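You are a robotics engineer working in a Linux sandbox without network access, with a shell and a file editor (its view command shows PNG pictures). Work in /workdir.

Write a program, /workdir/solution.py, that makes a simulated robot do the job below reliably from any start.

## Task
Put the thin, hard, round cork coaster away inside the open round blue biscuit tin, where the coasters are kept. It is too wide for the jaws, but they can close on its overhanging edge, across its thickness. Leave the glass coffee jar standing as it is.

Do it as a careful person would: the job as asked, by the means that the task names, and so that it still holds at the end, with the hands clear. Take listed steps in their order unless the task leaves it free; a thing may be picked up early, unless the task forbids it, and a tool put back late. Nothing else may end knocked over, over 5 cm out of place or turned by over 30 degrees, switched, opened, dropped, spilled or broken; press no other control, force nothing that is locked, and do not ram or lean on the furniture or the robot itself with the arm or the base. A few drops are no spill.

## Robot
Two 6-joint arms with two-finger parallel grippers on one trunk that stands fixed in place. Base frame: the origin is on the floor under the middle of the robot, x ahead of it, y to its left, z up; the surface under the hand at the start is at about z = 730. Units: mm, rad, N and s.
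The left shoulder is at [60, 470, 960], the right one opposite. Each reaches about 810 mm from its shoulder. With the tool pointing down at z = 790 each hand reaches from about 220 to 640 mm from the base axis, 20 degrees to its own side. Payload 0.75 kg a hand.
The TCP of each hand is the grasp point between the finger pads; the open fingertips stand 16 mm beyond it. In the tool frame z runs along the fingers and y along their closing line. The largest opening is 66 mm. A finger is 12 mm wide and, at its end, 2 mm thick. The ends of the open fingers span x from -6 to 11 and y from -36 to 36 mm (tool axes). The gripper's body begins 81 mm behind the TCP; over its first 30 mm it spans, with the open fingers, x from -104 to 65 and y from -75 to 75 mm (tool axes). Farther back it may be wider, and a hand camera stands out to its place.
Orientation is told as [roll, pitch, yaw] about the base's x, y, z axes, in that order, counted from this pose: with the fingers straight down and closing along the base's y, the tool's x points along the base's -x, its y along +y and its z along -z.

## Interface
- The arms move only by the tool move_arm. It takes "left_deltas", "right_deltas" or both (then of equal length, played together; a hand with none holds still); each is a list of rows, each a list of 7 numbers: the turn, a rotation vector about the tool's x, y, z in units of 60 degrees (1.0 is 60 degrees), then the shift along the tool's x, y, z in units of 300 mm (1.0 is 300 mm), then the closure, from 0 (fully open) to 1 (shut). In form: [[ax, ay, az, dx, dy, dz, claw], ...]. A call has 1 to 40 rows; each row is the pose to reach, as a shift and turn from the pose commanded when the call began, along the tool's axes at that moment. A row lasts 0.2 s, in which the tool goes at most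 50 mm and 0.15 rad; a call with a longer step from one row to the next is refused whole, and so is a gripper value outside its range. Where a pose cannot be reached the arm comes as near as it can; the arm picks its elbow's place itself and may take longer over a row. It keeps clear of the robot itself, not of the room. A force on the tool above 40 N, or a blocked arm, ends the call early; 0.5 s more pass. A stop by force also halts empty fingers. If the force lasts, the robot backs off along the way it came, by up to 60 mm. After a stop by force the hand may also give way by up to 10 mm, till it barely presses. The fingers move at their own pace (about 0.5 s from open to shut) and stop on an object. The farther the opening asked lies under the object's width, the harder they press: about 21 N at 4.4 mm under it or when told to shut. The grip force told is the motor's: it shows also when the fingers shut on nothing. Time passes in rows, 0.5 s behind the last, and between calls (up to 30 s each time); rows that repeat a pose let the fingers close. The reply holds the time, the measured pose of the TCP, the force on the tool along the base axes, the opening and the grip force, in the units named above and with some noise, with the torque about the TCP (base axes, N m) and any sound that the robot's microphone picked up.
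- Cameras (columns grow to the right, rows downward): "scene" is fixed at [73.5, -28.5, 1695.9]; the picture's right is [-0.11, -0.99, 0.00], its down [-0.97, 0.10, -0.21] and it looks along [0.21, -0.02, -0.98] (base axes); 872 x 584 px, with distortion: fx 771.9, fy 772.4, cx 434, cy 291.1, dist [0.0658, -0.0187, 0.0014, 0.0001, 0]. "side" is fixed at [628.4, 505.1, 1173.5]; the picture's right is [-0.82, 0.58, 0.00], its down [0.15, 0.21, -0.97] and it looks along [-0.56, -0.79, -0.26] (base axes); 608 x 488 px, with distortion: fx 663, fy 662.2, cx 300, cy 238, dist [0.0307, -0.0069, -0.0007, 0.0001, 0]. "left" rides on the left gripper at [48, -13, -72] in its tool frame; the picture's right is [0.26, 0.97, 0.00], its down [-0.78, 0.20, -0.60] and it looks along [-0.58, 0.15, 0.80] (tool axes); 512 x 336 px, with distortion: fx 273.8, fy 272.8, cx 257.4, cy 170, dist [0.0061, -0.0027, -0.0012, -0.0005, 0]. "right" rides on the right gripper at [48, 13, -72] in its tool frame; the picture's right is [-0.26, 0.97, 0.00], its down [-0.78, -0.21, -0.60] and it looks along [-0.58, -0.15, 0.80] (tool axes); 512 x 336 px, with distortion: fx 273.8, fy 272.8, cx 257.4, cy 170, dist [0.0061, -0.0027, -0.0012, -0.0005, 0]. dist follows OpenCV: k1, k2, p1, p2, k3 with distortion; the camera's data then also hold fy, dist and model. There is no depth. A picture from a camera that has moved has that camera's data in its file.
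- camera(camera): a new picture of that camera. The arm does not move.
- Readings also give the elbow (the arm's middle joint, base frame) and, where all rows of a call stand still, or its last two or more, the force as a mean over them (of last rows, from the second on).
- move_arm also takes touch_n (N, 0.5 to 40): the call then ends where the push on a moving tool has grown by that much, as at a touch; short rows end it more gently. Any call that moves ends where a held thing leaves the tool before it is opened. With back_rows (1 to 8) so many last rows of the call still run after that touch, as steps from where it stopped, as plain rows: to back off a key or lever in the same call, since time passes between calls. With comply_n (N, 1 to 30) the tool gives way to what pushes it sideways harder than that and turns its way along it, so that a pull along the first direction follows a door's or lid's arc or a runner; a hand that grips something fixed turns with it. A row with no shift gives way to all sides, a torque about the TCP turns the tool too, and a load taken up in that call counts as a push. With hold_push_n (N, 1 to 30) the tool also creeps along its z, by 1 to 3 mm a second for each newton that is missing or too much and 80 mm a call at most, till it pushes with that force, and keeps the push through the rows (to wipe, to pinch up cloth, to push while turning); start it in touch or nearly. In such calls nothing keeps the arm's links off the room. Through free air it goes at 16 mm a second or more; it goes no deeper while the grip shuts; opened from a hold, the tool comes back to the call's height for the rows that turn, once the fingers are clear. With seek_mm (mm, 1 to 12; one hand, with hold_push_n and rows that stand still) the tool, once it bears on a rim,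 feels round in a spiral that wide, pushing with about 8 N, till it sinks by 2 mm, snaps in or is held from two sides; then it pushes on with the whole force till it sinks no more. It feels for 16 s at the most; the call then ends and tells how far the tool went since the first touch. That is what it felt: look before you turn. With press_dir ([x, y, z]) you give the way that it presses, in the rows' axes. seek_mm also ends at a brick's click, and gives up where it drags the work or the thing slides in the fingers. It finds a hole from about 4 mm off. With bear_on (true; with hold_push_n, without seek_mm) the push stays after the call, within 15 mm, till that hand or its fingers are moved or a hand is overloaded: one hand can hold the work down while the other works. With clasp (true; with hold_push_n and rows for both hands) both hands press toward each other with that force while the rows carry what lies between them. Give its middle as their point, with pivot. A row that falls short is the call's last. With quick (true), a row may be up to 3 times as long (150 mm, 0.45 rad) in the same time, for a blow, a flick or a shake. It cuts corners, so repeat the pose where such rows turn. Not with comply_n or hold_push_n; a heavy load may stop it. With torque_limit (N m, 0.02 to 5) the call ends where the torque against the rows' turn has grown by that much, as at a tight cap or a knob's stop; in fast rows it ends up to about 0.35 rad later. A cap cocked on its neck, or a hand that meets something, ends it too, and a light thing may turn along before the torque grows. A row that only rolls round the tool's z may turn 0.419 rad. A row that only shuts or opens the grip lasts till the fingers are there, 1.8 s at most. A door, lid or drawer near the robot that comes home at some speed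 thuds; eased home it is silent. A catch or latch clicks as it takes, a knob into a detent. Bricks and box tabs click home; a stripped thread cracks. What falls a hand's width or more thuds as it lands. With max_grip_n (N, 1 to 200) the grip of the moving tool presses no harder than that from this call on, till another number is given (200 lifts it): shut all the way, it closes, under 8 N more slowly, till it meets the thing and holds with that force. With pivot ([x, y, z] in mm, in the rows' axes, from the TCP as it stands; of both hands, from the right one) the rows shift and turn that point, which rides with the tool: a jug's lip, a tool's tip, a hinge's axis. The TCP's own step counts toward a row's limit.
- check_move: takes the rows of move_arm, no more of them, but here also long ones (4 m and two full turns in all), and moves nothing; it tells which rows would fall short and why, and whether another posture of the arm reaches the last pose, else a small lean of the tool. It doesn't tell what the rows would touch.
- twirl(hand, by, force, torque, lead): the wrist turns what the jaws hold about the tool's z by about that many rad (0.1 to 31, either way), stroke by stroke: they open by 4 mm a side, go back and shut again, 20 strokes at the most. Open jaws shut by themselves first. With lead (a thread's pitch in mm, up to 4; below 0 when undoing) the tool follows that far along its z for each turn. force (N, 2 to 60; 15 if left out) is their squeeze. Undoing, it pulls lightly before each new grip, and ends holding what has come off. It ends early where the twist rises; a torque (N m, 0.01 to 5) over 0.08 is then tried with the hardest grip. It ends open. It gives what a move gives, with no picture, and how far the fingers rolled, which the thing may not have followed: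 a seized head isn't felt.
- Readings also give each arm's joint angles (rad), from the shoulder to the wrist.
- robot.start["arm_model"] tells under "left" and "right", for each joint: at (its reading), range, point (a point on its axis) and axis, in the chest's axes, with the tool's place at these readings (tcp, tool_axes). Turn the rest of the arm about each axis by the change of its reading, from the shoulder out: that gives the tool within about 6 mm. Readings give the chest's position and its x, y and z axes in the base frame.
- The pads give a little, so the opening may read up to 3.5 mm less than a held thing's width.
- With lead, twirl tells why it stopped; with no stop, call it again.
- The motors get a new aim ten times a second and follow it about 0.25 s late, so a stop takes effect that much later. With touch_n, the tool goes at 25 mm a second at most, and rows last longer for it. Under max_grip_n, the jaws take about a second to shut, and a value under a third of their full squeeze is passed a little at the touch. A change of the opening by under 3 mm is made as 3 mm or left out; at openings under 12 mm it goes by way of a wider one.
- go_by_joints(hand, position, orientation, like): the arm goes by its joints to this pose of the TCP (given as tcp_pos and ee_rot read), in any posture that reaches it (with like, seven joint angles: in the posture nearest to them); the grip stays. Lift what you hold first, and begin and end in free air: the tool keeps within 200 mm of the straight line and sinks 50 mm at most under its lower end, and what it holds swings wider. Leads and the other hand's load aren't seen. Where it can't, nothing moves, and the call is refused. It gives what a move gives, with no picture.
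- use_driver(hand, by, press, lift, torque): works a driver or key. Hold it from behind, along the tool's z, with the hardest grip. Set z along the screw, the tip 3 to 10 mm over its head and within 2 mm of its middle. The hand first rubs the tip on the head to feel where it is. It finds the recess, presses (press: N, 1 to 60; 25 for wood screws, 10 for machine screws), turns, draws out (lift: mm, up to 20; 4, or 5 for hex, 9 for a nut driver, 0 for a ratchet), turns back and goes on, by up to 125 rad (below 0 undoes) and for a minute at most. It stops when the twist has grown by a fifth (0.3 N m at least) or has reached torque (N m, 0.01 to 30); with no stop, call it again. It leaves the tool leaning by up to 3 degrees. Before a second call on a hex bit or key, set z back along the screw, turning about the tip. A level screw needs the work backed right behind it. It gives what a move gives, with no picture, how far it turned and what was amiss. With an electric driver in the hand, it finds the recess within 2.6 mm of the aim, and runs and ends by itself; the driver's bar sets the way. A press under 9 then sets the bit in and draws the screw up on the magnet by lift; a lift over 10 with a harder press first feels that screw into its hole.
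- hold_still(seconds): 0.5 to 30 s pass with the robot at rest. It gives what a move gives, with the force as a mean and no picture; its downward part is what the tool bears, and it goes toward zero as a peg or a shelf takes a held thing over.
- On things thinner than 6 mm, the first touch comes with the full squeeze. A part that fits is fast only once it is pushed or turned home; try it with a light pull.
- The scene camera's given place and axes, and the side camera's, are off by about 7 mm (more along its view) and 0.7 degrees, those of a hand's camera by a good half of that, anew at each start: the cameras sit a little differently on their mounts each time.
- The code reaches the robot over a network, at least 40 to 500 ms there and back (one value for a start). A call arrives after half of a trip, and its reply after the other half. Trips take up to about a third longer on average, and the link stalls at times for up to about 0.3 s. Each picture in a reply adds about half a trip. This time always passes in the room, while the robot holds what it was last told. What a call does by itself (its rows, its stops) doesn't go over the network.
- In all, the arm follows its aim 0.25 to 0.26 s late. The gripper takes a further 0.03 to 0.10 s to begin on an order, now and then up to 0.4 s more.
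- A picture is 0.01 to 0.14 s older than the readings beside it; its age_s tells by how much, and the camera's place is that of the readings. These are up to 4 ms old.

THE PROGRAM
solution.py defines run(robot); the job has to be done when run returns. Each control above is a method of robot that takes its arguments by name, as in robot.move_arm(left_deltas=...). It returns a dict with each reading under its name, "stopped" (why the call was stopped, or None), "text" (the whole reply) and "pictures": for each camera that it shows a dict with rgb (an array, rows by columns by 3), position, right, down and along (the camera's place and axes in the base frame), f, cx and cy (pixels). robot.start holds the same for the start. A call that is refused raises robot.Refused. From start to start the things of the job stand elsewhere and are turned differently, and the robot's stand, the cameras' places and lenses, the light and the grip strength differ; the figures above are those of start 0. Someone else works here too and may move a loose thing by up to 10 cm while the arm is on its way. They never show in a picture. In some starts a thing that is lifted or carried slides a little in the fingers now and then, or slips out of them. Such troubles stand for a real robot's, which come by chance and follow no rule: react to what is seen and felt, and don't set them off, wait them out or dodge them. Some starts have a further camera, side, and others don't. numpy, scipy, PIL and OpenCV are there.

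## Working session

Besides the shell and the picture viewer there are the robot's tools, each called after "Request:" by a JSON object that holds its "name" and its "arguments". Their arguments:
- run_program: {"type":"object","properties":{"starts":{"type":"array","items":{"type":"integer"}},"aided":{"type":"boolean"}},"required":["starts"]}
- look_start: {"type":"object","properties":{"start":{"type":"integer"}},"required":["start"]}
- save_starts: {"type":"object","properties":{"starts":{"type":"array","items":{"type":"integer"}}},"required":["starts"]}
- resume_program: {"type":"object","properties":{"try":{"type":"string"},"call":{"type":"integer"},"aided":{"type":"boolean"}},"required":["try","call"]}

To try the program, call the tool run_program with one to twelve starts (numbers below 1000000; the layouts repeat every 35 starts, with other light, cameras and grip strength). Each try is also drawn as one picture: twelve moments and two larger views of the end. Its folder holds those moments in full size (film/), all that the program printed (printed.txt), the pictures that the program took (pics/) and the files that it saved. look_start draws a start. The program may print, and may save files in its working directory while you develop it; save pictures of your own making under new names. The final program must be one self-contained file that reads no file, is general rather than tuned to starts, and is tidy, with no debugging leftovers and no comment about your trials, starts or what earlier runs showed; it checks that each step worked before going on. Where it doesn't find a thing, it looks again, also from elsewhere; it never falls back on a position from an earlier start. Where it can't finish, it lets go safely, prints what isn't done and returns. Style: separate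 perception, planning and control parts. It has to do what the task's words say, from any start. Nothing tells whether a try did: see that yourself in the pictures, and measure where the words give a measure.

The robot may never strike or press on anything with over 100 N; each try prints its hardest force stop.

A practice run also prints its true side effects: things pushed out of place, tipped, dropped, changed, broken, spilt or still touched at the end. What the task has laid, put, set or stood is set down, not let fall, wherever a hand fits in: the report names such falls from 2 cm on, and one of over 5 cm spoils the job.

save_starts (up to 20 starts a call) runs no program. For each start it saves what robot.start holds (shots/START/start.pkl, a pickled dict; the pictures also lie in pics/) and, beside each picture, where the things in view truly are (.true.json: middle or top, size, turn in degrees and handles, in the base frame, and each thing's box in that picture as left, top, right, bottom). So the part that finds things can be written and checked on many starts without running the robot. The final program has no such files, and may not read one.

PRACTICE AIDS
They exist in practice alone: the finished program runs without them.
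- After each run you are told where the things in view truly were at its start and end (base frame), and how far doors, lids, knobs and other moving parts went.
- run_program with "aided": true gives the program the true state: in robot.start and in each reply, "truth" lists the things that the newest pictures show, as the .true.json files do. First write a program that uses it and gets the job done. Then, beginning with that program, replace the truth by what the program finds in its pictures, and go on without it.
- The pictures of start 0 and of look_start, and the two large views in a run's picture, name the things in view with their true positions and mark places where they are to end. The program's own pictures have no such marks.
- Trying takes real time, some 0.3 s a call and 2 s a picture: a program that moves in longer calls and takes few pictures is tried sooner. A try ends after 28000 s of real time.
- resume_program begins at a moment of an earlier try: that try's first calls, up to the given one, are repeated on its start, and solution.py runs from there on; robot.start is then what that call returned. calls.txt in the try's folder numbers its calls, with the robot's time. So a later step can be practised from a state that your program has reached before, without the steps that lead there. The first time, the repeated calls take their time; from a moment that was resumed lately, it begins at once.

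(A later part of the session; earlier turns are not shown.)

```bash
cd /workdir; cat > summ.py <<'EOF'
import pickle, json, glob, sys, os
import numpy as np
for s in sorted(int(x) for x in os.listdir('shots')):
    d=pickle.load(open(f'shots/{s}/start.pkl','rb'))
    t=json.load(open(f'shots/{s}/pics/000_scene.true.json'))['things']
    print('==',s, 'L',d['left_tcp_pos'],d['left_ee_rot'],'R',d['right_tcp_pos'], 'chest',d['chest position'], list(d['pictures']), 'scene',d['pictures']['scene']['position'], d['pictures']['scene']['rgb'].shape, d['pictures']['scene']['f'])
    print('   shoulder', d['arm_model']['left']['point'][1], d['arm_model']['right']['point'][1])
    for th in t:
        if th['name'] in('coaster','biscuit tin','lid','coffee jar'):
            print('   ',th['name'],th['centre'],th.get('size'),th.get('foot_top_z'),th.get('tilt'), th.get('box'))
    print('    others:',[(th['name'],th['centre'],th.get('size')) for th in t if th['name'] not in('coaster','biscuit tin','lid','coffee jar')])
EOF
python3 summ.py
```

```text
== 0 L [350.7, 47.3, 1004.9] [0.012, 0.007, 0.0] R [359.1, -213.8, 1064.9] chest [0.1, -0.1, 960.0] ['scene', 'right', 'left', 'side'] scene [  73.5  -28.5 1695.9] (584, 872, 3) 771.9
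   shoulder [60.0, 470.0, 0.0] [60.0, -470.0, 0.0]
    coaster [350.0, 68.0, 899.0] [100.0, 100.0, 6.0] [896.0, 902.0] 0 [287, 173, 380, 262]
    biscuit tin [291.0, -194.0, 772.0] [196.0, 196.0, 85.0] [730.0, 815.0] 0 [482, 190, 654, 362]
    lid [350.0, 68.0, 883.0] [66.0, 65.0, 26.0] [870.0, 896.0] 0 None
    coffee jar [350.0, 68.0, 811.0] [80.0, 80.0, 163.0] [730.0, 893.0] 0 [316, 233, 382, 288]
    others: [('cup', [564.0, -29.0, 767.0], [122.0, 92.0, 64.0]), ('saucer', [563.0, -12.0, 741.0], [146.0, 146.0, 22.0]), ('kettle switch', [676.0, -308.0, 929.0], None), ('kettle lid', [690.0, -217.0, 924.0], None), ('silver sachet', [537.0, 248.0, 733.0], None), ('electric kettle', [685.0, -252.0, 831.0], [247.0, 174.0, 203.0])]
== 1 L [187.8, 470.1, 912.7] [-0.002, -0.187, 0.002] R [187.1, -470.2, 913.2] chest [-0.1, -0.2, 960.1] ['scene', 'right', 'left', 'side'] scene [ 558.7  -51.2 1801.9] (584, 872, 3) 699.0
   shoulder [60.0, 470.0, 0.0] [60.0, -470.0, 0.0]
    coaster [270.0, 130.0, 899.0] [100.0, 100.0, 6.0] [896.0, 902.0] 0 [500, 308, 573, 378]
    biscuit tin [273.0, -87.0, 772.0] [196.0, 196.0, 85.0] [730.0, 815.0] 0 [316, 318, 450, 458]
    lid [270.0, 130.0, 883.0] [66.0, 65.0, 26.0] [870.0, 896.0] 0 None
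    coffee jar [270.0, 130.0, 811.0] [80.0, 80.0, 163.0] [730.0, 893.0] 0 [498, 355, 551, 401]
    others: []
== 2 L [353.7, 16.8, 1004.2] [0.012, 0.009, -0.002] R [390.2, -444.6, 1104.9] chest [0.1, 0.2, 960.1] ['scene', 'right', 'left', 'side'] scene [  52.7  -28.5 2119.8] (584, 872, 3) 771.9
   shoulder [60.0, 470.0, 0.0] [60.0, -470.0, 0.0]
    coaster [350.0, 45.0, 899.0] [100.0, 100.0, 6.0] [896.0, 902.0] 0 [288, 279, 338, 337]
    biscuit tin [326.0, -353.0, 772.0] [196.0, 196.0, 85.0] [730.0, 815.0] 0 [467, 169, 581, 286]
    lid [350.0, 45.0, 883.0] [66.0, 65.0, 26.0] [870.0, 896.0] 0 None
    coffee jar [350.0, 45.0, 811.0] [80.0, 80.0, 163.0] [730.0, 893.0] 0 [303, 307, 343, 345]
    others: [('cup', [564.0, -52.0, 767.0], [122.0, 92.0, 64.0]), ('saucer', [563.0, -35.0, 741.0], [146.0, 146.0, 22.0]), ('kettle switch', [676.0, -331.0, 929.0], None), ('silver sachet', [537.0, 248.0, 733.0], None), ('kettle lid', [690.0, -241.0, 924.0], None)]
== 3 L [379.0, 177.6, 1006.1] [0.009, 0.009, -0.002] R [377.2, -180.0, 1006.3] chest [-0.0, 0.1, 959.9] ['scene', 'right', 'left', 'side'] scene [  52.9 -165.7 1676.5] (584, 872, 3) 708.8
   shoulder [60.0, 470.0, 0.0] [60.0, -470.0, 0.0]
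    coaster [450.0, 134.0, 899.0] [100.0, 100.0, 6.0] [896.0, 902.0] 0 [363, 165, 441, 232]
    biscuit tin [383.0, -148.0, 772.0] [196.0, 196.0, 85.0] [730.0, 815.0] 0 [481, 302, 642, 465]
    lid [450.0, 134.0, 883.0] [66.0, 65.0, 26.0] [870.0, 896.0] 0 None
    coffee jar [450.0, 134.0, 811.0] [80.0, 80.0, 163.0] [730.0, 893.0] 0 [375, 220, 434, 281]
    others: [('cup', [664.0, 37.0, 767.0], [122.0, 92.0, 64.0]), ('saucer', [663.0, 54.0, 741.0], [146.0, 146.0, 22.0]), ('kettle switch', [776.0, -242.0, 929.0], None), ('kettle lid', [790.0, -152.0, 924.0], None), ('silver sachet', [637.0, 398.0, 733.0], None)]
== 4 L [290.1, -4.6, 1004.3] [0.014, 0.005, -0.002] R [377.4, -428.4, 1082.5] chest [0.0, 0.1, 960.1] ['scene', 'right', 'left', 'side'] scene [ 307.  -149.4 1745.4] (584, 872, 3) 632.1
   shoulder [60.0, 470.0, 0.0] [60.0, -470.0, 0.0]
    coaster [350.0, 0.0, 899.0] [100.0, 100.0, 6.0] [896.0, 902.0] 0 [509, 282, 583, 348]
    biscuit tin [296.0, -301.0, 772.0] [196.0, 196.0, 85.0] [730.0, 815.0] 0 [274, 333, 413, 473]
    lid [350.0, 0.0, 883.0] [66.0, 65.0, 26.0] [870.0, 896.0] 0 None
    coffee jar [350.0, 0.0, 811.0] [80.0, 80.0, 163.0] [730.0, 893.0] 0 [503, 313, 524, 341]
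    others: [('kettle switch', [676.0, -376.0, 929.0], None), ('cup', [564.0, -97.0, 767.0], [122.0, 92.0, 64.0]), ('kettle lid', [690.0, -286.0, 924.0], None), ('saucer', [563.0, -80.0, 741.0], [146.0, 146.0, 22.0]), ('silver sachet', [537.0, 248.0, 733.0], None)]
== 5 L [287.5, 41.1, 1051.7] [0.012, 0.007, 0.0] R [377.5, -345.4, 1119.5] chest [0.1, -0.2, 959.9] ['scene', 'right', 'left', 'side'] scene [ 303.5    6.6 1767.7] (584, 872, 3) 717.7
   shoulder [60.0, 470.0, 0.0] [60.0, -470.0, 0.0]
    coaster [400.0, 94.0, 899.0] [100.0, 100.0, 6.0] [896.0, 902.0] 0 [337, 462, 423, 532]
    biscuit tin [332.0, -305.0, 772.0] [196.0, 196.0, 85.0] [730.0, 815.0] 0 [272, 108, 417, 258]
    lid [400.0, 94.0, 883.0] [66.0, 65.0, 26.0] [870.0, 896.0] 0 None
    coffee jar [400.0, 94.0, 811.0] [80.0, 80.0, 163.0] [730.0, 893.0] 0 None
    others: [('kettle switch', [726.0, -282.0, 929.0], None), ('cup', [614.0, -3.0, 767.0], [122.0, 92.0, 64.0]), ('kettle lid', [740.0, -191.0, 924.0], None)]
== 6 L [288.8, -16.0, 1004.4] [0.014, 0.007, -0.002] R [325.2, -492.6, 1122.5] chest [-0.0, -0.0, 960.2] ['scene', 'right', 'left', 'side'] scene [ 421.2 -274.  1802.5] (584, 872, 3) 534.6
   shoulder [60.0, 470.0, 0.0] [60.0, -470.0, 0.0]
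    coaster [350.0, -42.0, 899.0] [100.0, 100.0, 6.0] [896.0, 902.0] 0 [497, 238, 556, 294]
    biscuit tin [382.0, -424.0, 772.0] [196.0, 196.0, 85.0] [730.0, 815.0] 0 [302, 350, 413, 462]
    lid [350.0, -42.0, 883.0] [66.0, 65.0, 26.0] [870.0, 896.0] 0 None
    coffee jar [350.0, -42.0, 811.0] [80.0, 80.0, 163.0] [730.0, 893.0] 0 [494, 270, 530, 301]
    others: [('cup', [564.0, -139.0, 767.0], [122.0, 92.0, 64.0]), ('saucer', [563.0, -122.0, 741.0], [146.0, 146.0, 22.0]), ('kettle switch', [676.0, -418.0, 929.0], None), ('silver sachet', [537.0, 198.0, 733.0], None), ('kettle lid', [690.0, -327.0, 924.0], None)]
== 7 L [285.7, 50.3, 1062.4] [0.012, 0.009, -0.002] R [335.5, -250.4, 1104.6] chest [0.0, -0.1, 960.0] ['scene', 'right', 'left', 'side'] scene [ 562.8  -10.6 1739.7] (584, 872, 3) 771.9
   shoulder [60.0, 470.0, 0.0] [60.0, -470.0, 0.0]
    coaster [400.0, 76.0, 899.0] [100.0, 100.0, 6.0] [896.0, 902.0] 0 [560, 433, 660, 535]
    biscuit tin [449.0, -282.0, 772.0] [196.0, 196.0, 85.0] [730.0, 815.0] 0 [262, 236, 424, 402]
    lid [400.0, 76.0, 883.0] [66.0, 65.0, 26.0] [870.0, 896.0] 0 None
    coffee jar [400.0, 76.0, 811.0] [80.0, 80.0, 163.0] [730.0, 893.0] 0 [549, 463, 585, 526]
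    others: [('kettle switch', [726.0, -300.0, 929.0], None), ('cup', [614.0, -21.0, 767.0], [122.0, 92.0, 64.0]), ('kettle lid', [740.0, -210.0, 924.0], None)]
== 8 L [348.5, 64.5, 1005.6] [0.01, 0.007, 0.0] R [366.6, -294.1, 1090.0] chest [0.1, 0.2, 959.9] ['scene', 'right', 'left', 'side'] scene [  93.  -135.1 1763.7] (584, 872, 3) 771.9
   shoulder [60.0, 470.0, 0.0] [60.0, -470.0, 0.0]
    coaster [289.0, 130.0, 899.0] [100.0, 100.0, 6.0] [896.0, 902.0] 0 [307, 103, 395, 188]
    biscuit tin [345.0, -273.0, 772.0] [196.0, 196.0, 85.0] [730.0, 815.0] 0 [559, 247, 734, 411]
    lid [289.0, 130.0, 883.0] [66.0, 65.0, 26.0] [870.0, 896.0] 0 None
    coffee jar [289.0, 130.0, 811.0] [80.0, 80.0, 163.0] [730.0, 893.0] 0 [329, 166, 393, 217]
    others: [('cup', [503.0, 33.0, 767.0], [122.0, 92.0, 64.0]), ('kettle switch', [615.0, -246.0, 929.0], None), ('saucer', [502.0, 50.0, 741.0], [146.0, 146.0, 22.0]), ('kettle lid', [629.0, -155.0, 924.0], None), ('silver sachet', [537.0, 198.0, 733.0], None), ('electric kettle', [624.0, -190.0, 831.0], [247.0, 174.0, 203.0]), ('matt spoon', [736.0, 48.0, 805.0], [175.0, 39.0, 18.0]), ('wooden cutlery holder', [727.0, 60.0, 776.0], [84.0, 84.0, 92.0])]
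== 9 L [341.9, 92.0, 1005.7] [0.01, 0.008, -0.002] R [264.6, -119.5, 1092.2] chest [0.0, 0.1, 960.1] ['scene', 'right', 'left', 'side'] scene [ 414.6 -320.7 1764.4] (584, 872, 3) 598.1
   shoulder [60.0, 470.0, 0.0] [60.0, -470.0, 0.0]
    coaster [428.0, 130.0, 899.0] [100.0, 100.0, 6.0] [896.0, 902.0] 0 [442, 135, 505, 195]
    biscuit tin [508.0, -237.0, 772.0] [196.0, 196.0, 85.0] [730.0, 815.0] 0 [441, 347, 570, 477]
    lid [428.0, 130.0, 883.0] [66.0, 65.0, 26.0] [870.0, 896.0] 0 None
    coffee jar [428.0, 130.0, 811.0] [80.0, 80.0, 163.0] [730.0, 893.0] 0 [447, 182, 495, 227]
    others: [('cup', [642.0, 33.0, 767.0], [122.0, 92.0, 64.0]), ('saucer', [641.0, 50.0, 741.0], [146.0, 146.0, 22.0])]
== 10 L [323.7, 143.2, 1006.4] [0.009, 0.009, 0.0] R [315.0, -162.9, 1104.5] chest [0.1, 0.1, 960.1] ['scene', 'right', 'left', 'side'] scene [ -39.5 -197.1 1705.5] (584, 872, 3) 771.9
   shoulder [60.0, 470.0, 0.0] [60.0, -470.0, 0.0]
    coaster [350.0, 171.0, 899.0] [100.0, 100.0, 6.0] [896.0, 902.0] 0 [296, 79, 380, 152]
    biscuit tin [284.0, -197.0, 772.0] [196.0, 196.0, 85.0] [730.0, 815.0] 0 [481, 259, 650, 429]
    lid [350.0, 171.0, 883.0] [66.0, 65.0, 26.0] [870.0, 896.0] 0 None
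    coffee jar [350.0, 171.0, 811.0] [80.0, 80.0, 163.0] [730.0, 893.0] 0 [312, 134, 379, 206]
    others: [('cup', [564.0, 74.0, 767.0], [122.0, 92.0, 64.0]), ('saucer', [563.0, 91.0, 741.0], [146.0, 146.0, 22.0]), ('silver sachet', [537.0, 298.0, 733.0], None), ('kettle switch', [676.0, -205.0, 929.0], None), ('kettle lid', [690.0, -114.0, 924.0], None)]
== 11 L [345.7, 78.3, 1005.4] [0.011, 0.007, -0.002] R [333.5, -252.3, 1042.0] chest [0.1, 0.1, 959.9] ['scene', 'right', 'left', 'side'] scene [ -48.2 -212.3 1714.5] (584, 872, 3) 771.9
   shoulder [60.0, 470.0, 0.0] [60.0, -470.0, 0.0]
    coaster [294.0, 130.0, 899.0] [100.0, 100.0, 6.0] [896.0, 902.0] 0 [292, 202, 375, 274]
    biscuit tin [365.0, -259.0, 772.0] [196.0, 196.0, 85.0] [730.0, 815.0] 0 [543, 302, 713, 468]
    lid [294.0, 130.0, 883.0] [66.0, 65.0, 26.0] [870.0, 896.0] 0 None
    coffee jar [294.0, 130.0, 811.0] [80.0, 80.0, 163.0] [730.0, 893.0] 0 [309, 256, 375, 321]
    others: [('cup', [508.0, 33.0, 767.0], [122.0, 92.0, 64.0]), ('kettle switch', [620.0, -246.0, 929.0], None), ('saucer', [507.0, 50.0, 741.0], [146.0, 146.0, 22.0]), ('kettle lid', [634.0, -155.0, 924.0], None), ('silver sachet', [537.0, 198.0, 733.0], None), ('electric kettle', [629.0, -190.0, 831.0], [247.0, 174.0, 203.0])]
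== 12 L [344.9, 79.3, 1005.3] [0.012, 0.007, -0.004] R [395.6, -469.7, 1036.1] chest [0.0, 0.2, 959.8] ['scene', 'right', 'left', 'side'] scene [  42.1 -224.4 1803.6] (584, 872, 3) 650.3
   shoulder [60.0, 470.0, 0.0] [60.0, -470.0, 0.0]
    coaster [223.0, 130.0, 899.0] [100.0, 100.0, 6.0] [896.0, 902.0] 0 [274, 184, 343, 250]
    biscuit tin [274.0, -254.0, 772.0] [196.0, 196.0, 85.0] [730.0, 815.0] 0 [471, 286, 603, 418]
    lid [223.0, 130.0, 883.0] [66.0, 65.0, 26.0] [870.0, 896.0] 0 None
    coffee jar [223.0, 130.0, 811.0] [80.0, 80.0, 163.0] [730.0, 893.0] 0 [296, 226, 350, 274]
    others: [('cup', [437.0, 33.0, 767.0], [122.0, 92.0, 64.0]), ('saucer', [436.0, 50.0, 741.0], [146.0, 146.0, 22.0]), ('kettle switch', [549.0, -246.0, 929.0], None), ('kettle lid', [563.0, -155.0, 924.0], None), ('silver sachet', [537.0, 198.0, 733.0], None), ('matt spoon', [670.0, 48.0, 805.0], [175.0, 39.0, 18.0]), ('matt spoon', [673.0, 55.0, 802.0], [175.0, 39.0, 18.0]), ('matt fork', [678.0, 46.0, 806.0], [182.0, 25.0, 20.0]), ('wooden cutlery holder', [661.0, 60.0, 776.0], [84.0, 84.0, 92.0]), ('electric kettle', [558.0, -190.0, 831.0], [247.0, 174.0, 203.0]), ('car leaflet', [559.0, -702.0, 729.0], None)]
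== 13 L [346.6, 73.8, 1005.0] [0.012, 0.007, 0.0] R [397.6, -282.5, 1065.4] chest [-0.0, -0.0, 960.1] ['scene', 'right', 'left', 'side'] scene [  84.1   49.5 1687.5] (584, 872, 3) 632.2
   shoulder [60.0, 470.0, 0.0] [60.0, -470.0, 0.0]
    coaster [350.0, 34.0, 899.0] [100.0, 100.0, 6.0] [896.0, 902.0] 0 [277, 279, 356, 355]
    biscuit tin [390.0, -255.0, 772.0] [196.0, 196.0, 85.0] [730.0, 815.0] 0 [409, 148, 539, 284]
    lid [350.0, 34.0, 883.0] [66.0, 65.0, 26.0] [870.0, 896.0] 0 None
    coffee jar [350.0, 34.0, 811.0] [80.0, 80.0, 163.0] [730.0, 893.0] 0 [307, 326, 361, 372]
    others: [('kettle switch', [676.0, -342.0, 929.0], None), ('kettle lid', [690.0, -251.0, 924.0], None), ('cup', [564.0, -63.0, 767.0], [122.0, 92.0, 64.0]), ('silver sachet', [537.0, 198.0, 733.0], None), ('saucer', [563.0, -46.0, 741.0], [146.0, 146.0, 22.0]), ('electric kettle', [685.0, -286.0, 831.0], [247.0, 174.0, 203.0])]
== 14 L [332.0, 123.2, 1047.3] [0.009, 0.007, -0.002] R [303.4, -182.3, 1094.3] chest [-0.0, -0.0, 960.2] ['scene', 'right', 'left', 'side'] scene [ 154.5  102.2 1752.6] (584, 872, 3) 708.1
   shoulder [60.0, 470.0, 0.0] [60.0, -470.0, 0.0]
    coaster [264.0, 130.0, 899.0] [100.0, 100.0, 6.0] [896.0, 902.0] 0 [288, 376, 375, 463]
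    biscuit tin [343.0, -184.0, 772.0] [196.0, 196.0, 85.0] [730.0, 815.0] 0 [282, 113, 426, 262]
    lid [264.0, 130.0, 883.0] [66.0, 65.0, 26.0] [870.0, 896.0] 0 None
    coffee jar [264.0, 130.0, 811.0] [80.0, 80.0, 163.0] [730.0, 893.0] 0 [372, 405, 377, 434]
    others: [('cup', [478.0, 33.0, 767.0], [122.0, 92.0, 64.0]), ('kettle switch', [590.0, -246.0, 929.0], None), ('kettle lid', [604.0, -155.0, 924.0], None), ('saucer', [477.0, 50.0, 741.0], [146.0, 146.0, 22.0]), ('silver sachet', [537.0, 198.0, 733.0], None), ('electric kettle', [599.0, -190.0, 831.0], [247.0, 174.0, 203.0])]
== 15 L [349.3, 58.0, 1004.4] [0.014, 0.007, -0.002] R [315.4, -274.4, 1115.0] chest [0.2, -0.1, 959.9] ['scene', 'right', 'left', 'side'] scene [ 472.5 -307.3 1742.7] (584, 872, 3) 503.6
   shoulder [60.0, 470.0, 0.0] [60.0, -470.0, 0.0]
    coaster [350.0, 56.0, 899.0] [100.0, 100.0, 6.0] [896.0, 902.0] 0 [494, 226, 551, 274]
    biscuit tin [388.0, -314.0, 772.0] [196.0, 196.0, 85.0] [730.0, 815.0] 0 [337, 366, 448, 480]
    lid [350.0, 56.0, 883.0] [66.0, 65.0, 26.0] [870.0, 896.0] 0 None
    coffee jar [350.0, 56.0, 811.0] [80.0, 80.0, 163.0] [730.0, 893.0] 0 [490, 256, 534, 296]
    others: [('cup', [564.0, -41.0, 767.0], [122.0, 92.0, 64.0]), ('saucer', [563.0, -24.0, 741.0], [146.0, 146.0, 22.0]), ('silver sachet', [537.0, 198.0, 733.0], None), ('kettle switch', [676.0, -320.0, 929.0], None), ('kettle lid', [690.0, -230.0, 924.0], None)]
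== 16 L [289.6, -7.9, 1003.9] [0.014, 0.007, -0.003] R [348.9, -392.8, 1035.8] chest [0.1, 0.1, 960.2] ['scene', 'right', 'left', 'side'] scene [ 608.6 -279.2 1727.7] (584, 872, 3) 581.2
   shoulder [60.0, 470.0, 0.0] [60.0, -470.0, 0.0]
    coaster [350.0, 11.0, 899.0] [100.0, 100.0, 6.0] [896.0, 902.0] 0 [512, 256, 578, 318]
    biscuit tin [378.0, -338.0, 772.0] [196.0, 196.0, 85.0] [730.0, 815.0] 0 [279, 335, 405, 466]
    lid [350.0, 11.0, 883.0] [66.0, 65.0, 26.0] [870.0, 896.0] 0 None
    coffee jar [350.0, 11.0, 811.0] [80.0, 80.0, 163.0] [730.0, 893.0] 0 [506, 295, 558, 342]
    others: [('kettle switch', [676.0, -365.0, 929.0], None), ('cup', [564.0, -86.0, 767.0], [122.0, 92.0, 64.0]), ('kettle lid', [690.0, -274.0, 924.0], None), ('saucer', [563.0, -69.0, 741.0], [146.0, 146.0, 22.0]), ('silver sachet', [537.0, 198.0, 733.0], None), ('electric kettle', [685.0, -309.0, 831.0], [247.0, 174.0, 203.0])]
== 17 L [283.7, 59.7, 1045.5] [0.012, 0.007, -0.001] R [406.3, -364.9, 1055.3] chest [-0.0, 0.0, 960.0] ['scene', 'right', 'left', 'side'] scene [  60.3 -340.6 1717.6] (584, 872, 3) 725.4
   shoulder [60.0, 470.0, 0.0] [60.0, -470.0, 0.0]
    coaster [282.0, 130.0, 899.0] [100.0, 100.0, 6.0] [896.0, 902.0] 0 [367, 179, 442, 246]
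    biscuit tin [292.0, -277.0, 772.0] [196.0, 196.0, 85.0] [730.0, 815.0] 0 [490, 415, 660, 589]
    lid [282.0, 130.0, 883.0] [66.0, 65.0, 26.0] [870.0, 896.0] 0 None
    coffee jar [282.0, 130.0, 811.0] [80.0, 80.0, 163.0] [730.0, 893.0] 0 [378, 233, 436, 294]
    others: [('kettle switch', [608.0, -246.0, 929.0], None), ('kettle lid', [622.0, -155.0, 924.0], None), ('cup', [496.0, 33.0, 767.0], [122.0, 92.0, 64.0]), ('saucer', [495.0, 50.0, 741.0], [146.0, 146.0, 22.0]), ('electric kettle', [617.0, -190.0, 831.0], [247.0, 174.0, 203.0])]
== 18 L [286.5, 47.2, 1046.6] [0.014, 0.005, -0.004] R [410.0, -418.5, 1036.9] chest [0.1, -0.1, 960.1] ['scene', 'right', 'left', 'side'] scene [  43.7 -118.9 1655.1] (584, 872, 3) 771.9
   shoulder [60.0, 470.0, 0.0] [60.0, -470.0, 0.0]
    coaster [400.0, -36.0, 899.0] [100.0, 100.0, 6.0] [896.0, 902.0] 0 [268, 219, 359, 306]
    biscuit tin [364.0, -215.0, 772.0] [196.0, 196.0, 85.0] [730.0, 815.0] 0 [395, 221, 560, 393]
    lid [400.0, -36.0, 883.0] [66.0, 65.0, 26.0] [870.0, 896.0] 0 None
    coffee jar [400.0, -36.0, 811.0] [80.0, 80.0, 163.0] [730.0, 893.0] 0 [291, 278, 363, 343]
    others: [('kettle switch', [726.0, -412.0, 929.0], None), ('kettle lid', [740.0, -322.0, 924.0], None), ('electric kettle', [735.0, -356.0, 831.0], [247.0, 174.0, 203.0])]
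== 19 L [349.1, 62.0, 1004.6] [0.012, 0.009, -0.002] R [395.6, -470.9, 1036.3] chest [-0.1, -0.0, 960.0] ['scene', 'right', 'left', 'side'] scene [ -30.4 -209.7 1712.2] (584, 872, 3) 771.9
   shoulder [60.0, 470.0, 0.0] [60.0, -470.0, 0.0]
    coaster [350.0, 34.0, 899.0] [100.0, 100.0, 6.0] [896.0, 902.0] 0 [231, 160, 318, 238]
    biscuit tin [273.0, -168.0, 772.0] [196.0, 196.0, 85.0] [730.0, 815.0] 0 [354, 238, 514, 393]
    lid [350.0, 34.0, 883.0] [66.0, 65.0, 26.0] [870.0, 896.0] 0 None
    coffee jar [350.0, 34.0, 811.0] [80.0, 80.0, 163.0] [730.0, 893.0] 0 [254, 212, 326, 281]
    others: [('kettle switch', [676.0, -342.0, 929.0], None), ('cup', [564.0, -63.0, 767.0], [122.0, 92.0, 64.0]), ('silver sachet', [537.0, 198.0, 733.0], None), ('saucer', [563.0, -46.0, 741.0], [146.0, 146.0, 22.0]), ('kettle lid', [690.0, -251.0, 924.0], None), ('car leaflet', [559.0, -702.0, 729.0], None), ('electric kettle', [685.0, -286.0, 831.0], [247.0, 174.0, 203.0])]
```

```bash
cd /workdir; mkdir -p viz; cat > mont.py <<'EOF'
import pickle, sys, cv2, numpy as np
cam=sys.argv[1]; out=sys.argv[2]; starts=[int(x) for x in sys.argv[3:]]
ims=[]
for s in starts:
    d=pickle.load(open(f'shots/{s}/start.pkl','rb'))
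    if cam not in d['pictures']: continue
    im=d['pictures'][cam]['rgb'][:,:,::-1].copy()
    im=cv2.resize(im,(580,390),interpolation=cv2.INTER_AREA)
    cv2.putText(im,str(s),(5,25),0,0.9,(0,255,255),2)
    ims.append(im)
while len(ims)%3: ims.append(np.zeros_like(ims[0]))
cv2.imwrite(out,np.vstack([np.hstack(ims[i:i+3]) for i in range(0,len(ims),3)]))
EOF
python3 mont.py scene viz/m1.png 0 1 2 3 4 5 6 7 8; python3 mont.py scene viz/m2.png 9 10 11 12 13 14 15 16 17
```

```text
(no output)
```

View /workdir/viz/m1.png

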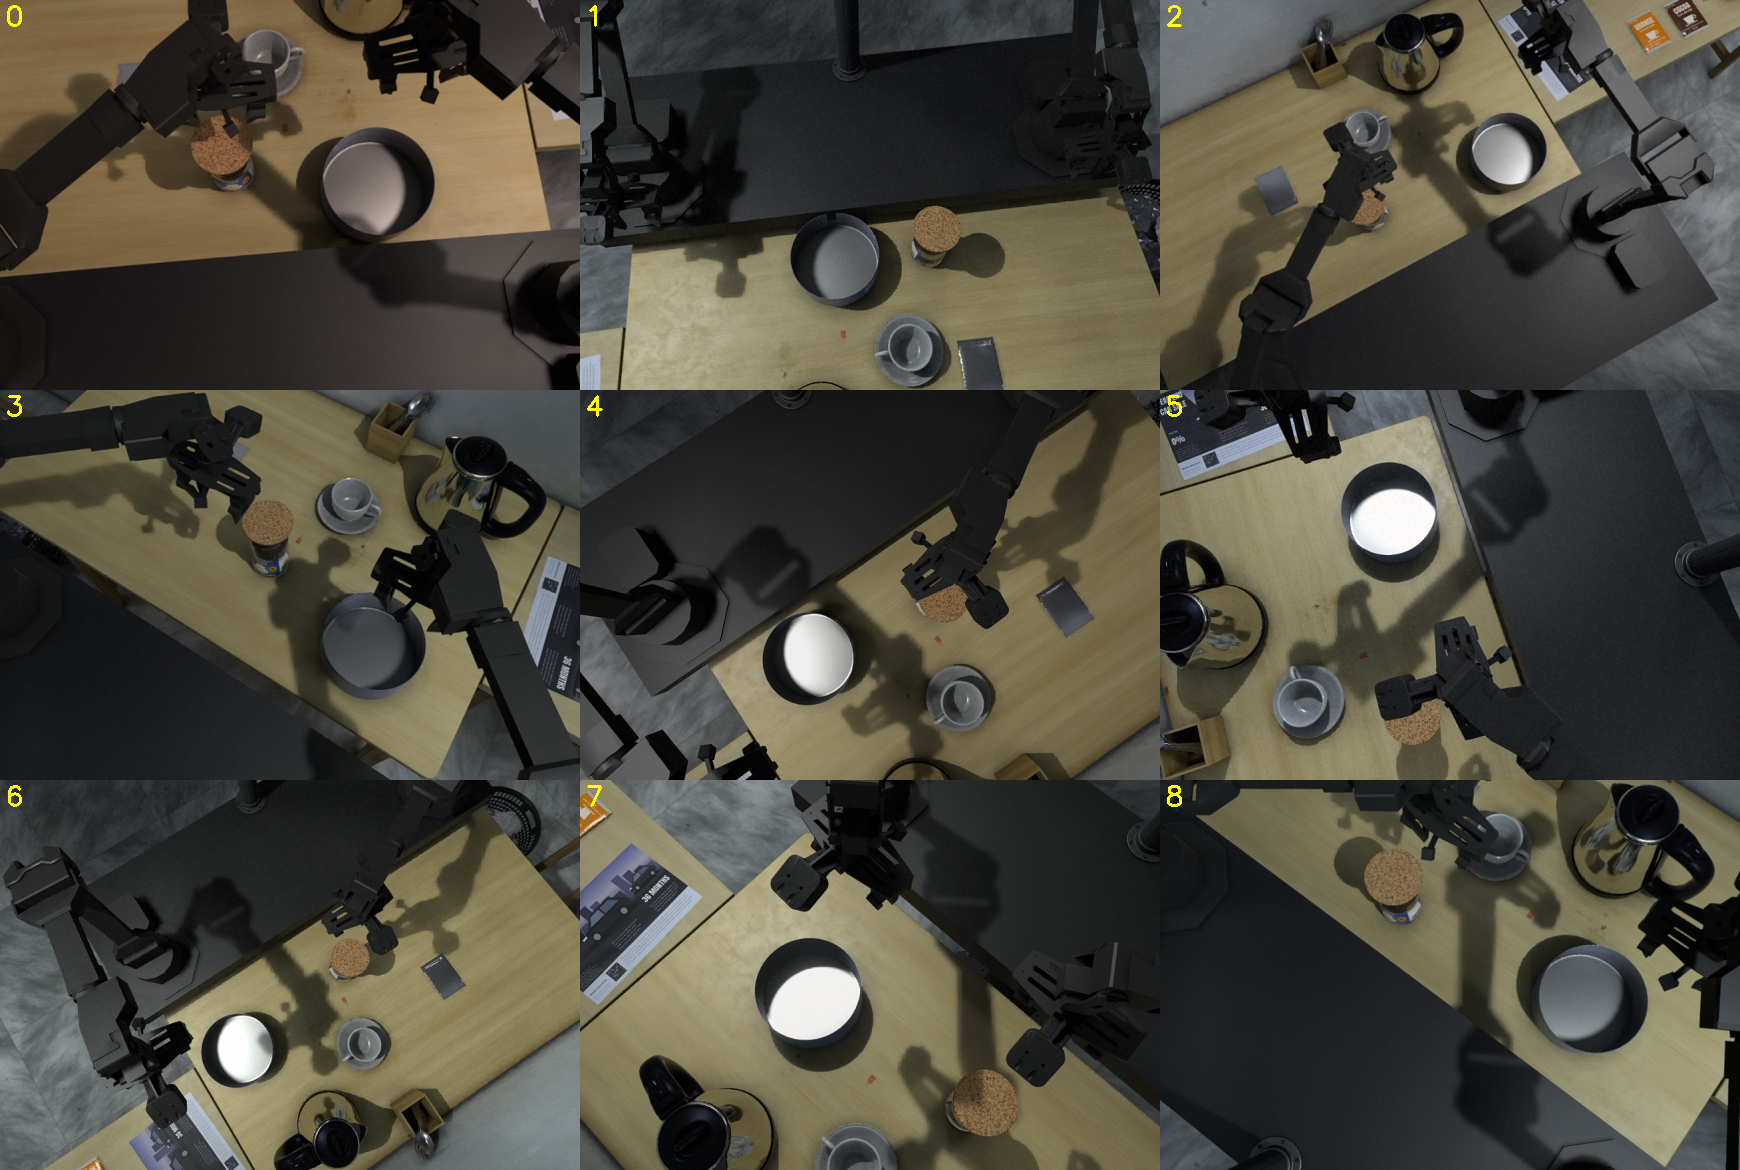

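View /workdir/viz/m2.png

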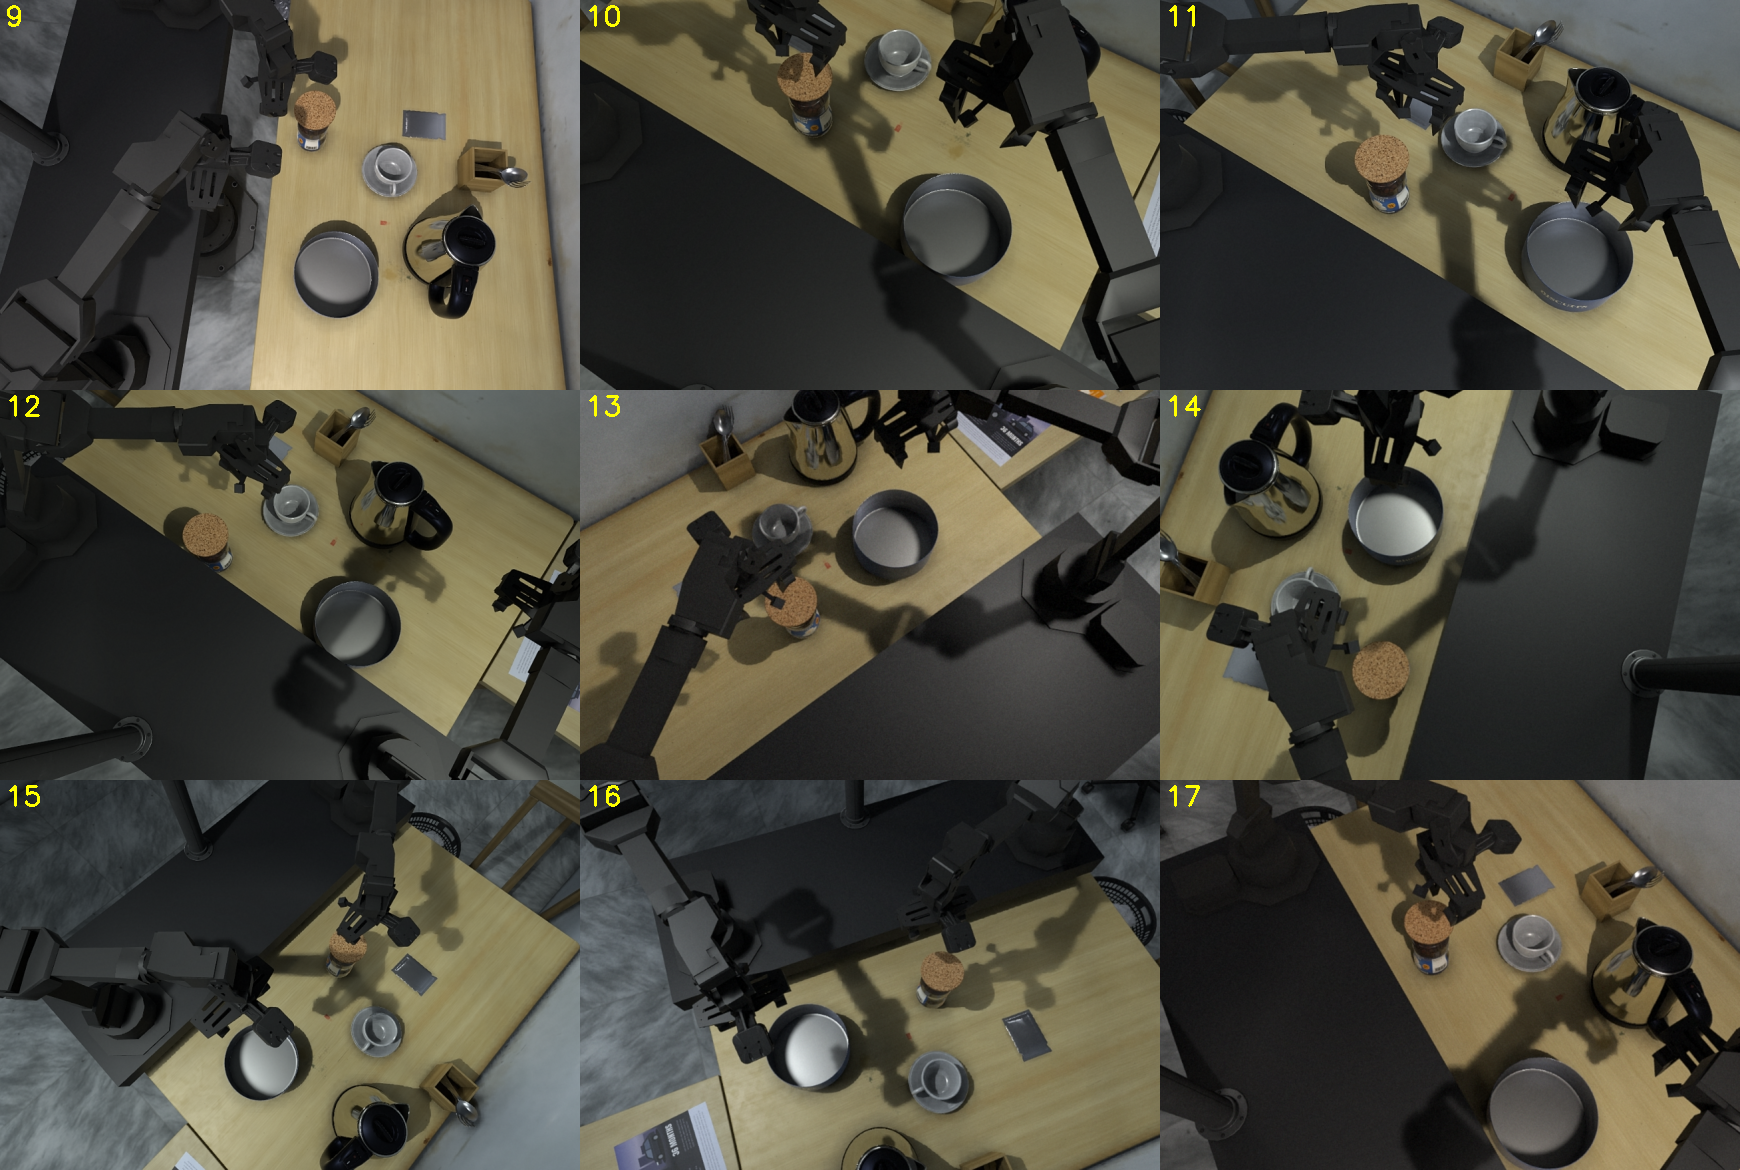

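Request:
{"name": "save_starts", "arguments": {"starts": [20,21,22,23,24,25,26,27,28,29,30,31,32,33,34]}}

```text
shots/20: start.pkl, pics/000_scene.true.json, pics/000_right.true.json, pics/000_left.true.json, pics/000_side.true.json
shots/21: start.pkl, pics/000_scene.true.json, pics/000_right.true.json, pics/000_left.true.json, pics/000_side.true.json
shots/22: start.pkl, pics/000_scene.true.json, pics/000_right.true.json, pics/000_left.true.json, pics/000_side.true.json
shots/23: start.pkl, pics/000_scene.true.json, pics/000_right.true.json, pics/000_left.true.json, pics/000_side.true.json
shots/24: start.pkl, pics/000_scene.true.json, pics/000_right.true.json, pics/000_left.true.json, pics/000_side.true.json
shots/25: start.pkl, pics/000_scene.true.json, pics/000_right.true.json, pics/000_left.true.json, pics/000_side.true.json
shots/26: start.pkl, pics/000_scene.true.json, pics/000_right.true.json, pics/000_left.true.json, pics/000_side.true.json
shots/27: start.pkl, pics/000_scene.true.json, pics/000_right.true.json, pics/000_left.true.json, pics/000_side.true.json
shots/28: start.pkl, pics/000_scene.true.json, pics/000_right.true.json, pics/000_left.true.json, pics/000_side.true.json
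shots/29: start.pkl, pics/000_scene.true.json, pics/000_right.true.json, pics/000_left.true.json, pics/000_side.true.json
shots/30: start.pkl, pics/000_scene.true.json, pics/000_right.true.json, pics/000_left.true.json, pics/000_side.true.json
shots/31: start.pkl, pics/000_scene.true.json, pics/000_right.true.json, pics/000_left.true.json, pics/000_side.true.json
shots/32: start.pkl, pics/000_scene.true.json, pics/000_right.true.json, pics/000_left.true.json, pics/000_side.true.json
shots/33: start.pkl, pics/000_scene.true.json, pics/000_right.true.json, pics/000_left.true.json, pics/000_side.true.json
shots/34: start.pkl, pics/000_scene.true.json, pics/000_right.true.json, pics/000_left.true.json, pics/000_side.true.json
```

```bash
cd /workdir; cat > summ2.py <<'EOF'
import pickle, json, glob, sys, os
import numpy as np
for s in sorted(int(x) for x in os.listdir('shots')):
    d=pickle.load(open(f'shots/{s}/start.pkl','rb'))
    T={}
    for f in glob.glob(f'shots/{s}/pics/*.true.json'):
        for th in json.load(open(f))['things']: T[th['name']]=th
    g=lambda n: [int(v) for v in T[n]['centre']] if n in T else None
    print(s,'coaster',g('coaster'),'jar',g('coffee jar')[:2],'tin',g('biscuit tin'),'cup',g('cup'),'kettle',g('electric kettle'),'L',[int(v) for v in d['left_tcp_pos']],'R',[int(v) for v in d['right_tcp_pos']], T['coaster']['size'],T['biscuit tin']['size'], 'side' in d['pictures'])
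EOF
python3 summ2.py; python3 mont.py scene viz/m3.png 18 19 20 21 22 23 24 25 26;  python3 mont.py scene viz/m4.png 27 28 29 30 31 32 33 34; python3 mont.py side viz/m5.png 0 1 2 3 4 5 6 7 8
```

```text
0 coaster [350, 68, 899] jar [350, 68] tin [291, -194, 772] cup [564, -29, 767] kettle [685, -252, 831] L [350, 47, 1004] R [359, -213, 1064] [100.0, 100.0, 6.0] [196.0, 196.0, 85.0] True
1 coaster [270, 130, 899] jar [270, 130] tin [273, -87, 772] cup None kettle None L [187, 470, 912] R [187, -470, 913] [100.0, 100.0, 6.0] [196.0, 196.0, 85.0] True
2 coaster [350, 45, 899] jar [350, 45] tin [326, -353, 772] cup [564, -52, 767] kettle None L [353, 16, 1004] R [390, -444, 1104] [100.0, 100.0, 6.0] [196.0, 196.0, 85.0] True
3 coaster [450, 134, 899] jar [450, 134] tin [383, -148, 772] cup [664, 37, 767] kettle None L [379, 177, 1006] R [377, -180, 1006] [100.0, 100.0, 6.0] [196.0, 196.0, 85.0] True
4 coaster [350, 0, 899] jar [350, 0] tin [296, -301, 772] cup [564, -97, 767] kettle None L [290, -4, 1004] R [377, -428, 1082] [100.0, 100.0, 6.0] [196.0, 196.0, 85.0] True
5 coaster [400, 94, 899] jar [400, 94] tin [332, -305, 772] cup [614, -3, 767] kettle None L [287, 41, 1051] R [377, -345, 1119] [100.0, 100.0, 6.0] [196.0, 196.0, 85.0] True
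6 coaster [350, -42, 899] jar [350, -42] tin [382, -424, 772] cup [564, -139, 767] kettle None L [288, -16, 1004] R [325, -492, 1122] [100.0, 100.0, 6.0] [196.0, 196.0, 85.0] True
7 coaster [400, 76, 899] jar [400, 76] tin [449, -282, 772] cup [614, -21, 767] kettle None L [285, 50, 1062] R [335, -250, 1104] [100.0, 100.0, 6.0] [196.0, 196.0, 85.0] True
8 coaster [289, 130, 899] jar [289, 130] tin [345, -273, 772] cup [503, 33, 767] kettle [624, -190, 831] L [348, 64, 1005] R [366, -294, 1090] [100.0, 100.0, 6.0] [196.0, 196.0, 85.0] True
9 coaster [428, 130, 899] jar [428, 130] tin [508, -237, 772] cup [642, 33, 767] kettle None L [341, 92, 1005] R [264, -119, 1092] [100.0, 100.0, 6.0] [196.0, 196.0, 85.0] True
10 coaster [350, 171, 899] jar [350, 171] tin [284, -197, 772] cup [564, 74, 767] kettle None L [323, 143, 1006] R [315, -162, 1104] [100.0, 100.0, 6.0] [196.0, 196.0, 85.0] True
11 coaster [294, 130, 899] jar [294, 130] tin [365, -259, 772] cup [508, 33, 767] kettle [629, -190, 831] L [345, 78, 1005] R [333, -252, 1042] [100.0, 100.0, 6.0] [196.0, 196.0, 85.0] True
12 coaster [223, 130, 899] jar [223, 130] tin [274, -254, 772] cup [437, 33, 767] kettle [558, -190, 831] L [344, 79, 1005] R [395, -469, 1036] [100.0, 100.0, 6.0] [196.0, 196.0, 85.0] True
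13 coaster [350, 34, 899] jar [350, 34] tin [390, -255, 772] cup [564, -63, 767] kettle [685, -286, 831] L [346, 73, 1005] R [397, -282, 1065] [100.0, 100.0, 6.0] [196.0, 196.0, 85.0] True
14 coaster [264, 130, 899] jar [264, 130] tin [343, -184, 772] cup [478, 33, 767] kettle [599, -190, 831] L [332, 123, 1047] R [303, -182, 1094] [100.0, 100.0, 6.0] [196.0, 196.0, 85.0] True
15 coaster [350, 56, 899] jar [350, 56] tin [388, -314, 772] cup [564, -41, 767] kettle None L [349, 58, 1004] R [315, -274, 1115] [100.0, 100.0, 6.0] [196.0, 196.0, 85.0] True
16 coaster [350, 11, 899] jar [350, 11] tin [378, -338, 772] cup [564, -86, 767] kettle [685, -309, 831] L [289, -7, 1003] R [348, -392, 1035] [100.0, 100.0, 6.0] [196.0, 196.0, 85.0] True
17 coaster [282, 130, 899] jar [282, 130] tin [292, -277, 772] cup [496, 33, 767] kettle [617, -190, 831] L [283, 59, 1045] R [406, -364, 1055] [100.0, 100.0, 6.0] [196.0, 196.0, 85.0] True
18 coaster [400, -36, 899] jar [400, -36] tin [364, -215, 772] cup None kettle [735, -356, 831] L [286, 47, 1046] R [410, -418, 1036] [100.0, 100.0, 6.0] [196.0, 196.0, 85.0] True
19 coaster [350, 34, 899] jar [350, 34] tin [273, -168, 772] cup [564, -63, 767] kettle [685, -286, 831] L [349, 62, 1004] R [395, -470, 1036] [100.0, 100.0, 6.0] [196.0, 196.0, 85.0] True
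20 coaster [350, 22, 899] jar [350, 22] tin [337, -237, 772] cup [564, -75, 767] kettle None L [354, 4, 1005] R [333, -251, 1108] [100.0, 100.0, 6.0] [196.0, 196.0, 85.0] True
21 coaster [400, 38, 899] jar [400, 38] tin [345, -243, 772] cup [614, -59, 767] kettle None L [348, 64, 1006] R [364, -318, 1053] [100.0, 100.0, 6.0] [196.0, 196.0, 85.0] True
22 coaster [316, 80, 899] jar [316, 80] tin [377, -240, 772] cup [530, -17, 767] kettle None L [282, 65, 1075] R [304, -181, 1116] [100.0, 100.0, 6.0] [196.0, 196.0, 85.0] TrueTraceback (most recent call last):
  File "/workdir/summ2.py", line 9, in <module>
    print(s,'coaster',g('coaster'),'jar',g('coffee jar')[:2],'tin',g('biscuit tin'),'cup',g('cup'),'kettle',g('electric kettle'),'L',[int(v) for v in d['left_tcp_pos']],'R',[int(v) for v in d['right_tcp_pos']], T['coaster']['size'],T['biscuit tin']['size'], 'side' in d['pictures'])
                                         ~~~~~~~~~~~~~~~^^^^
TypeError: 'NoneType' object is not subscriptable
```

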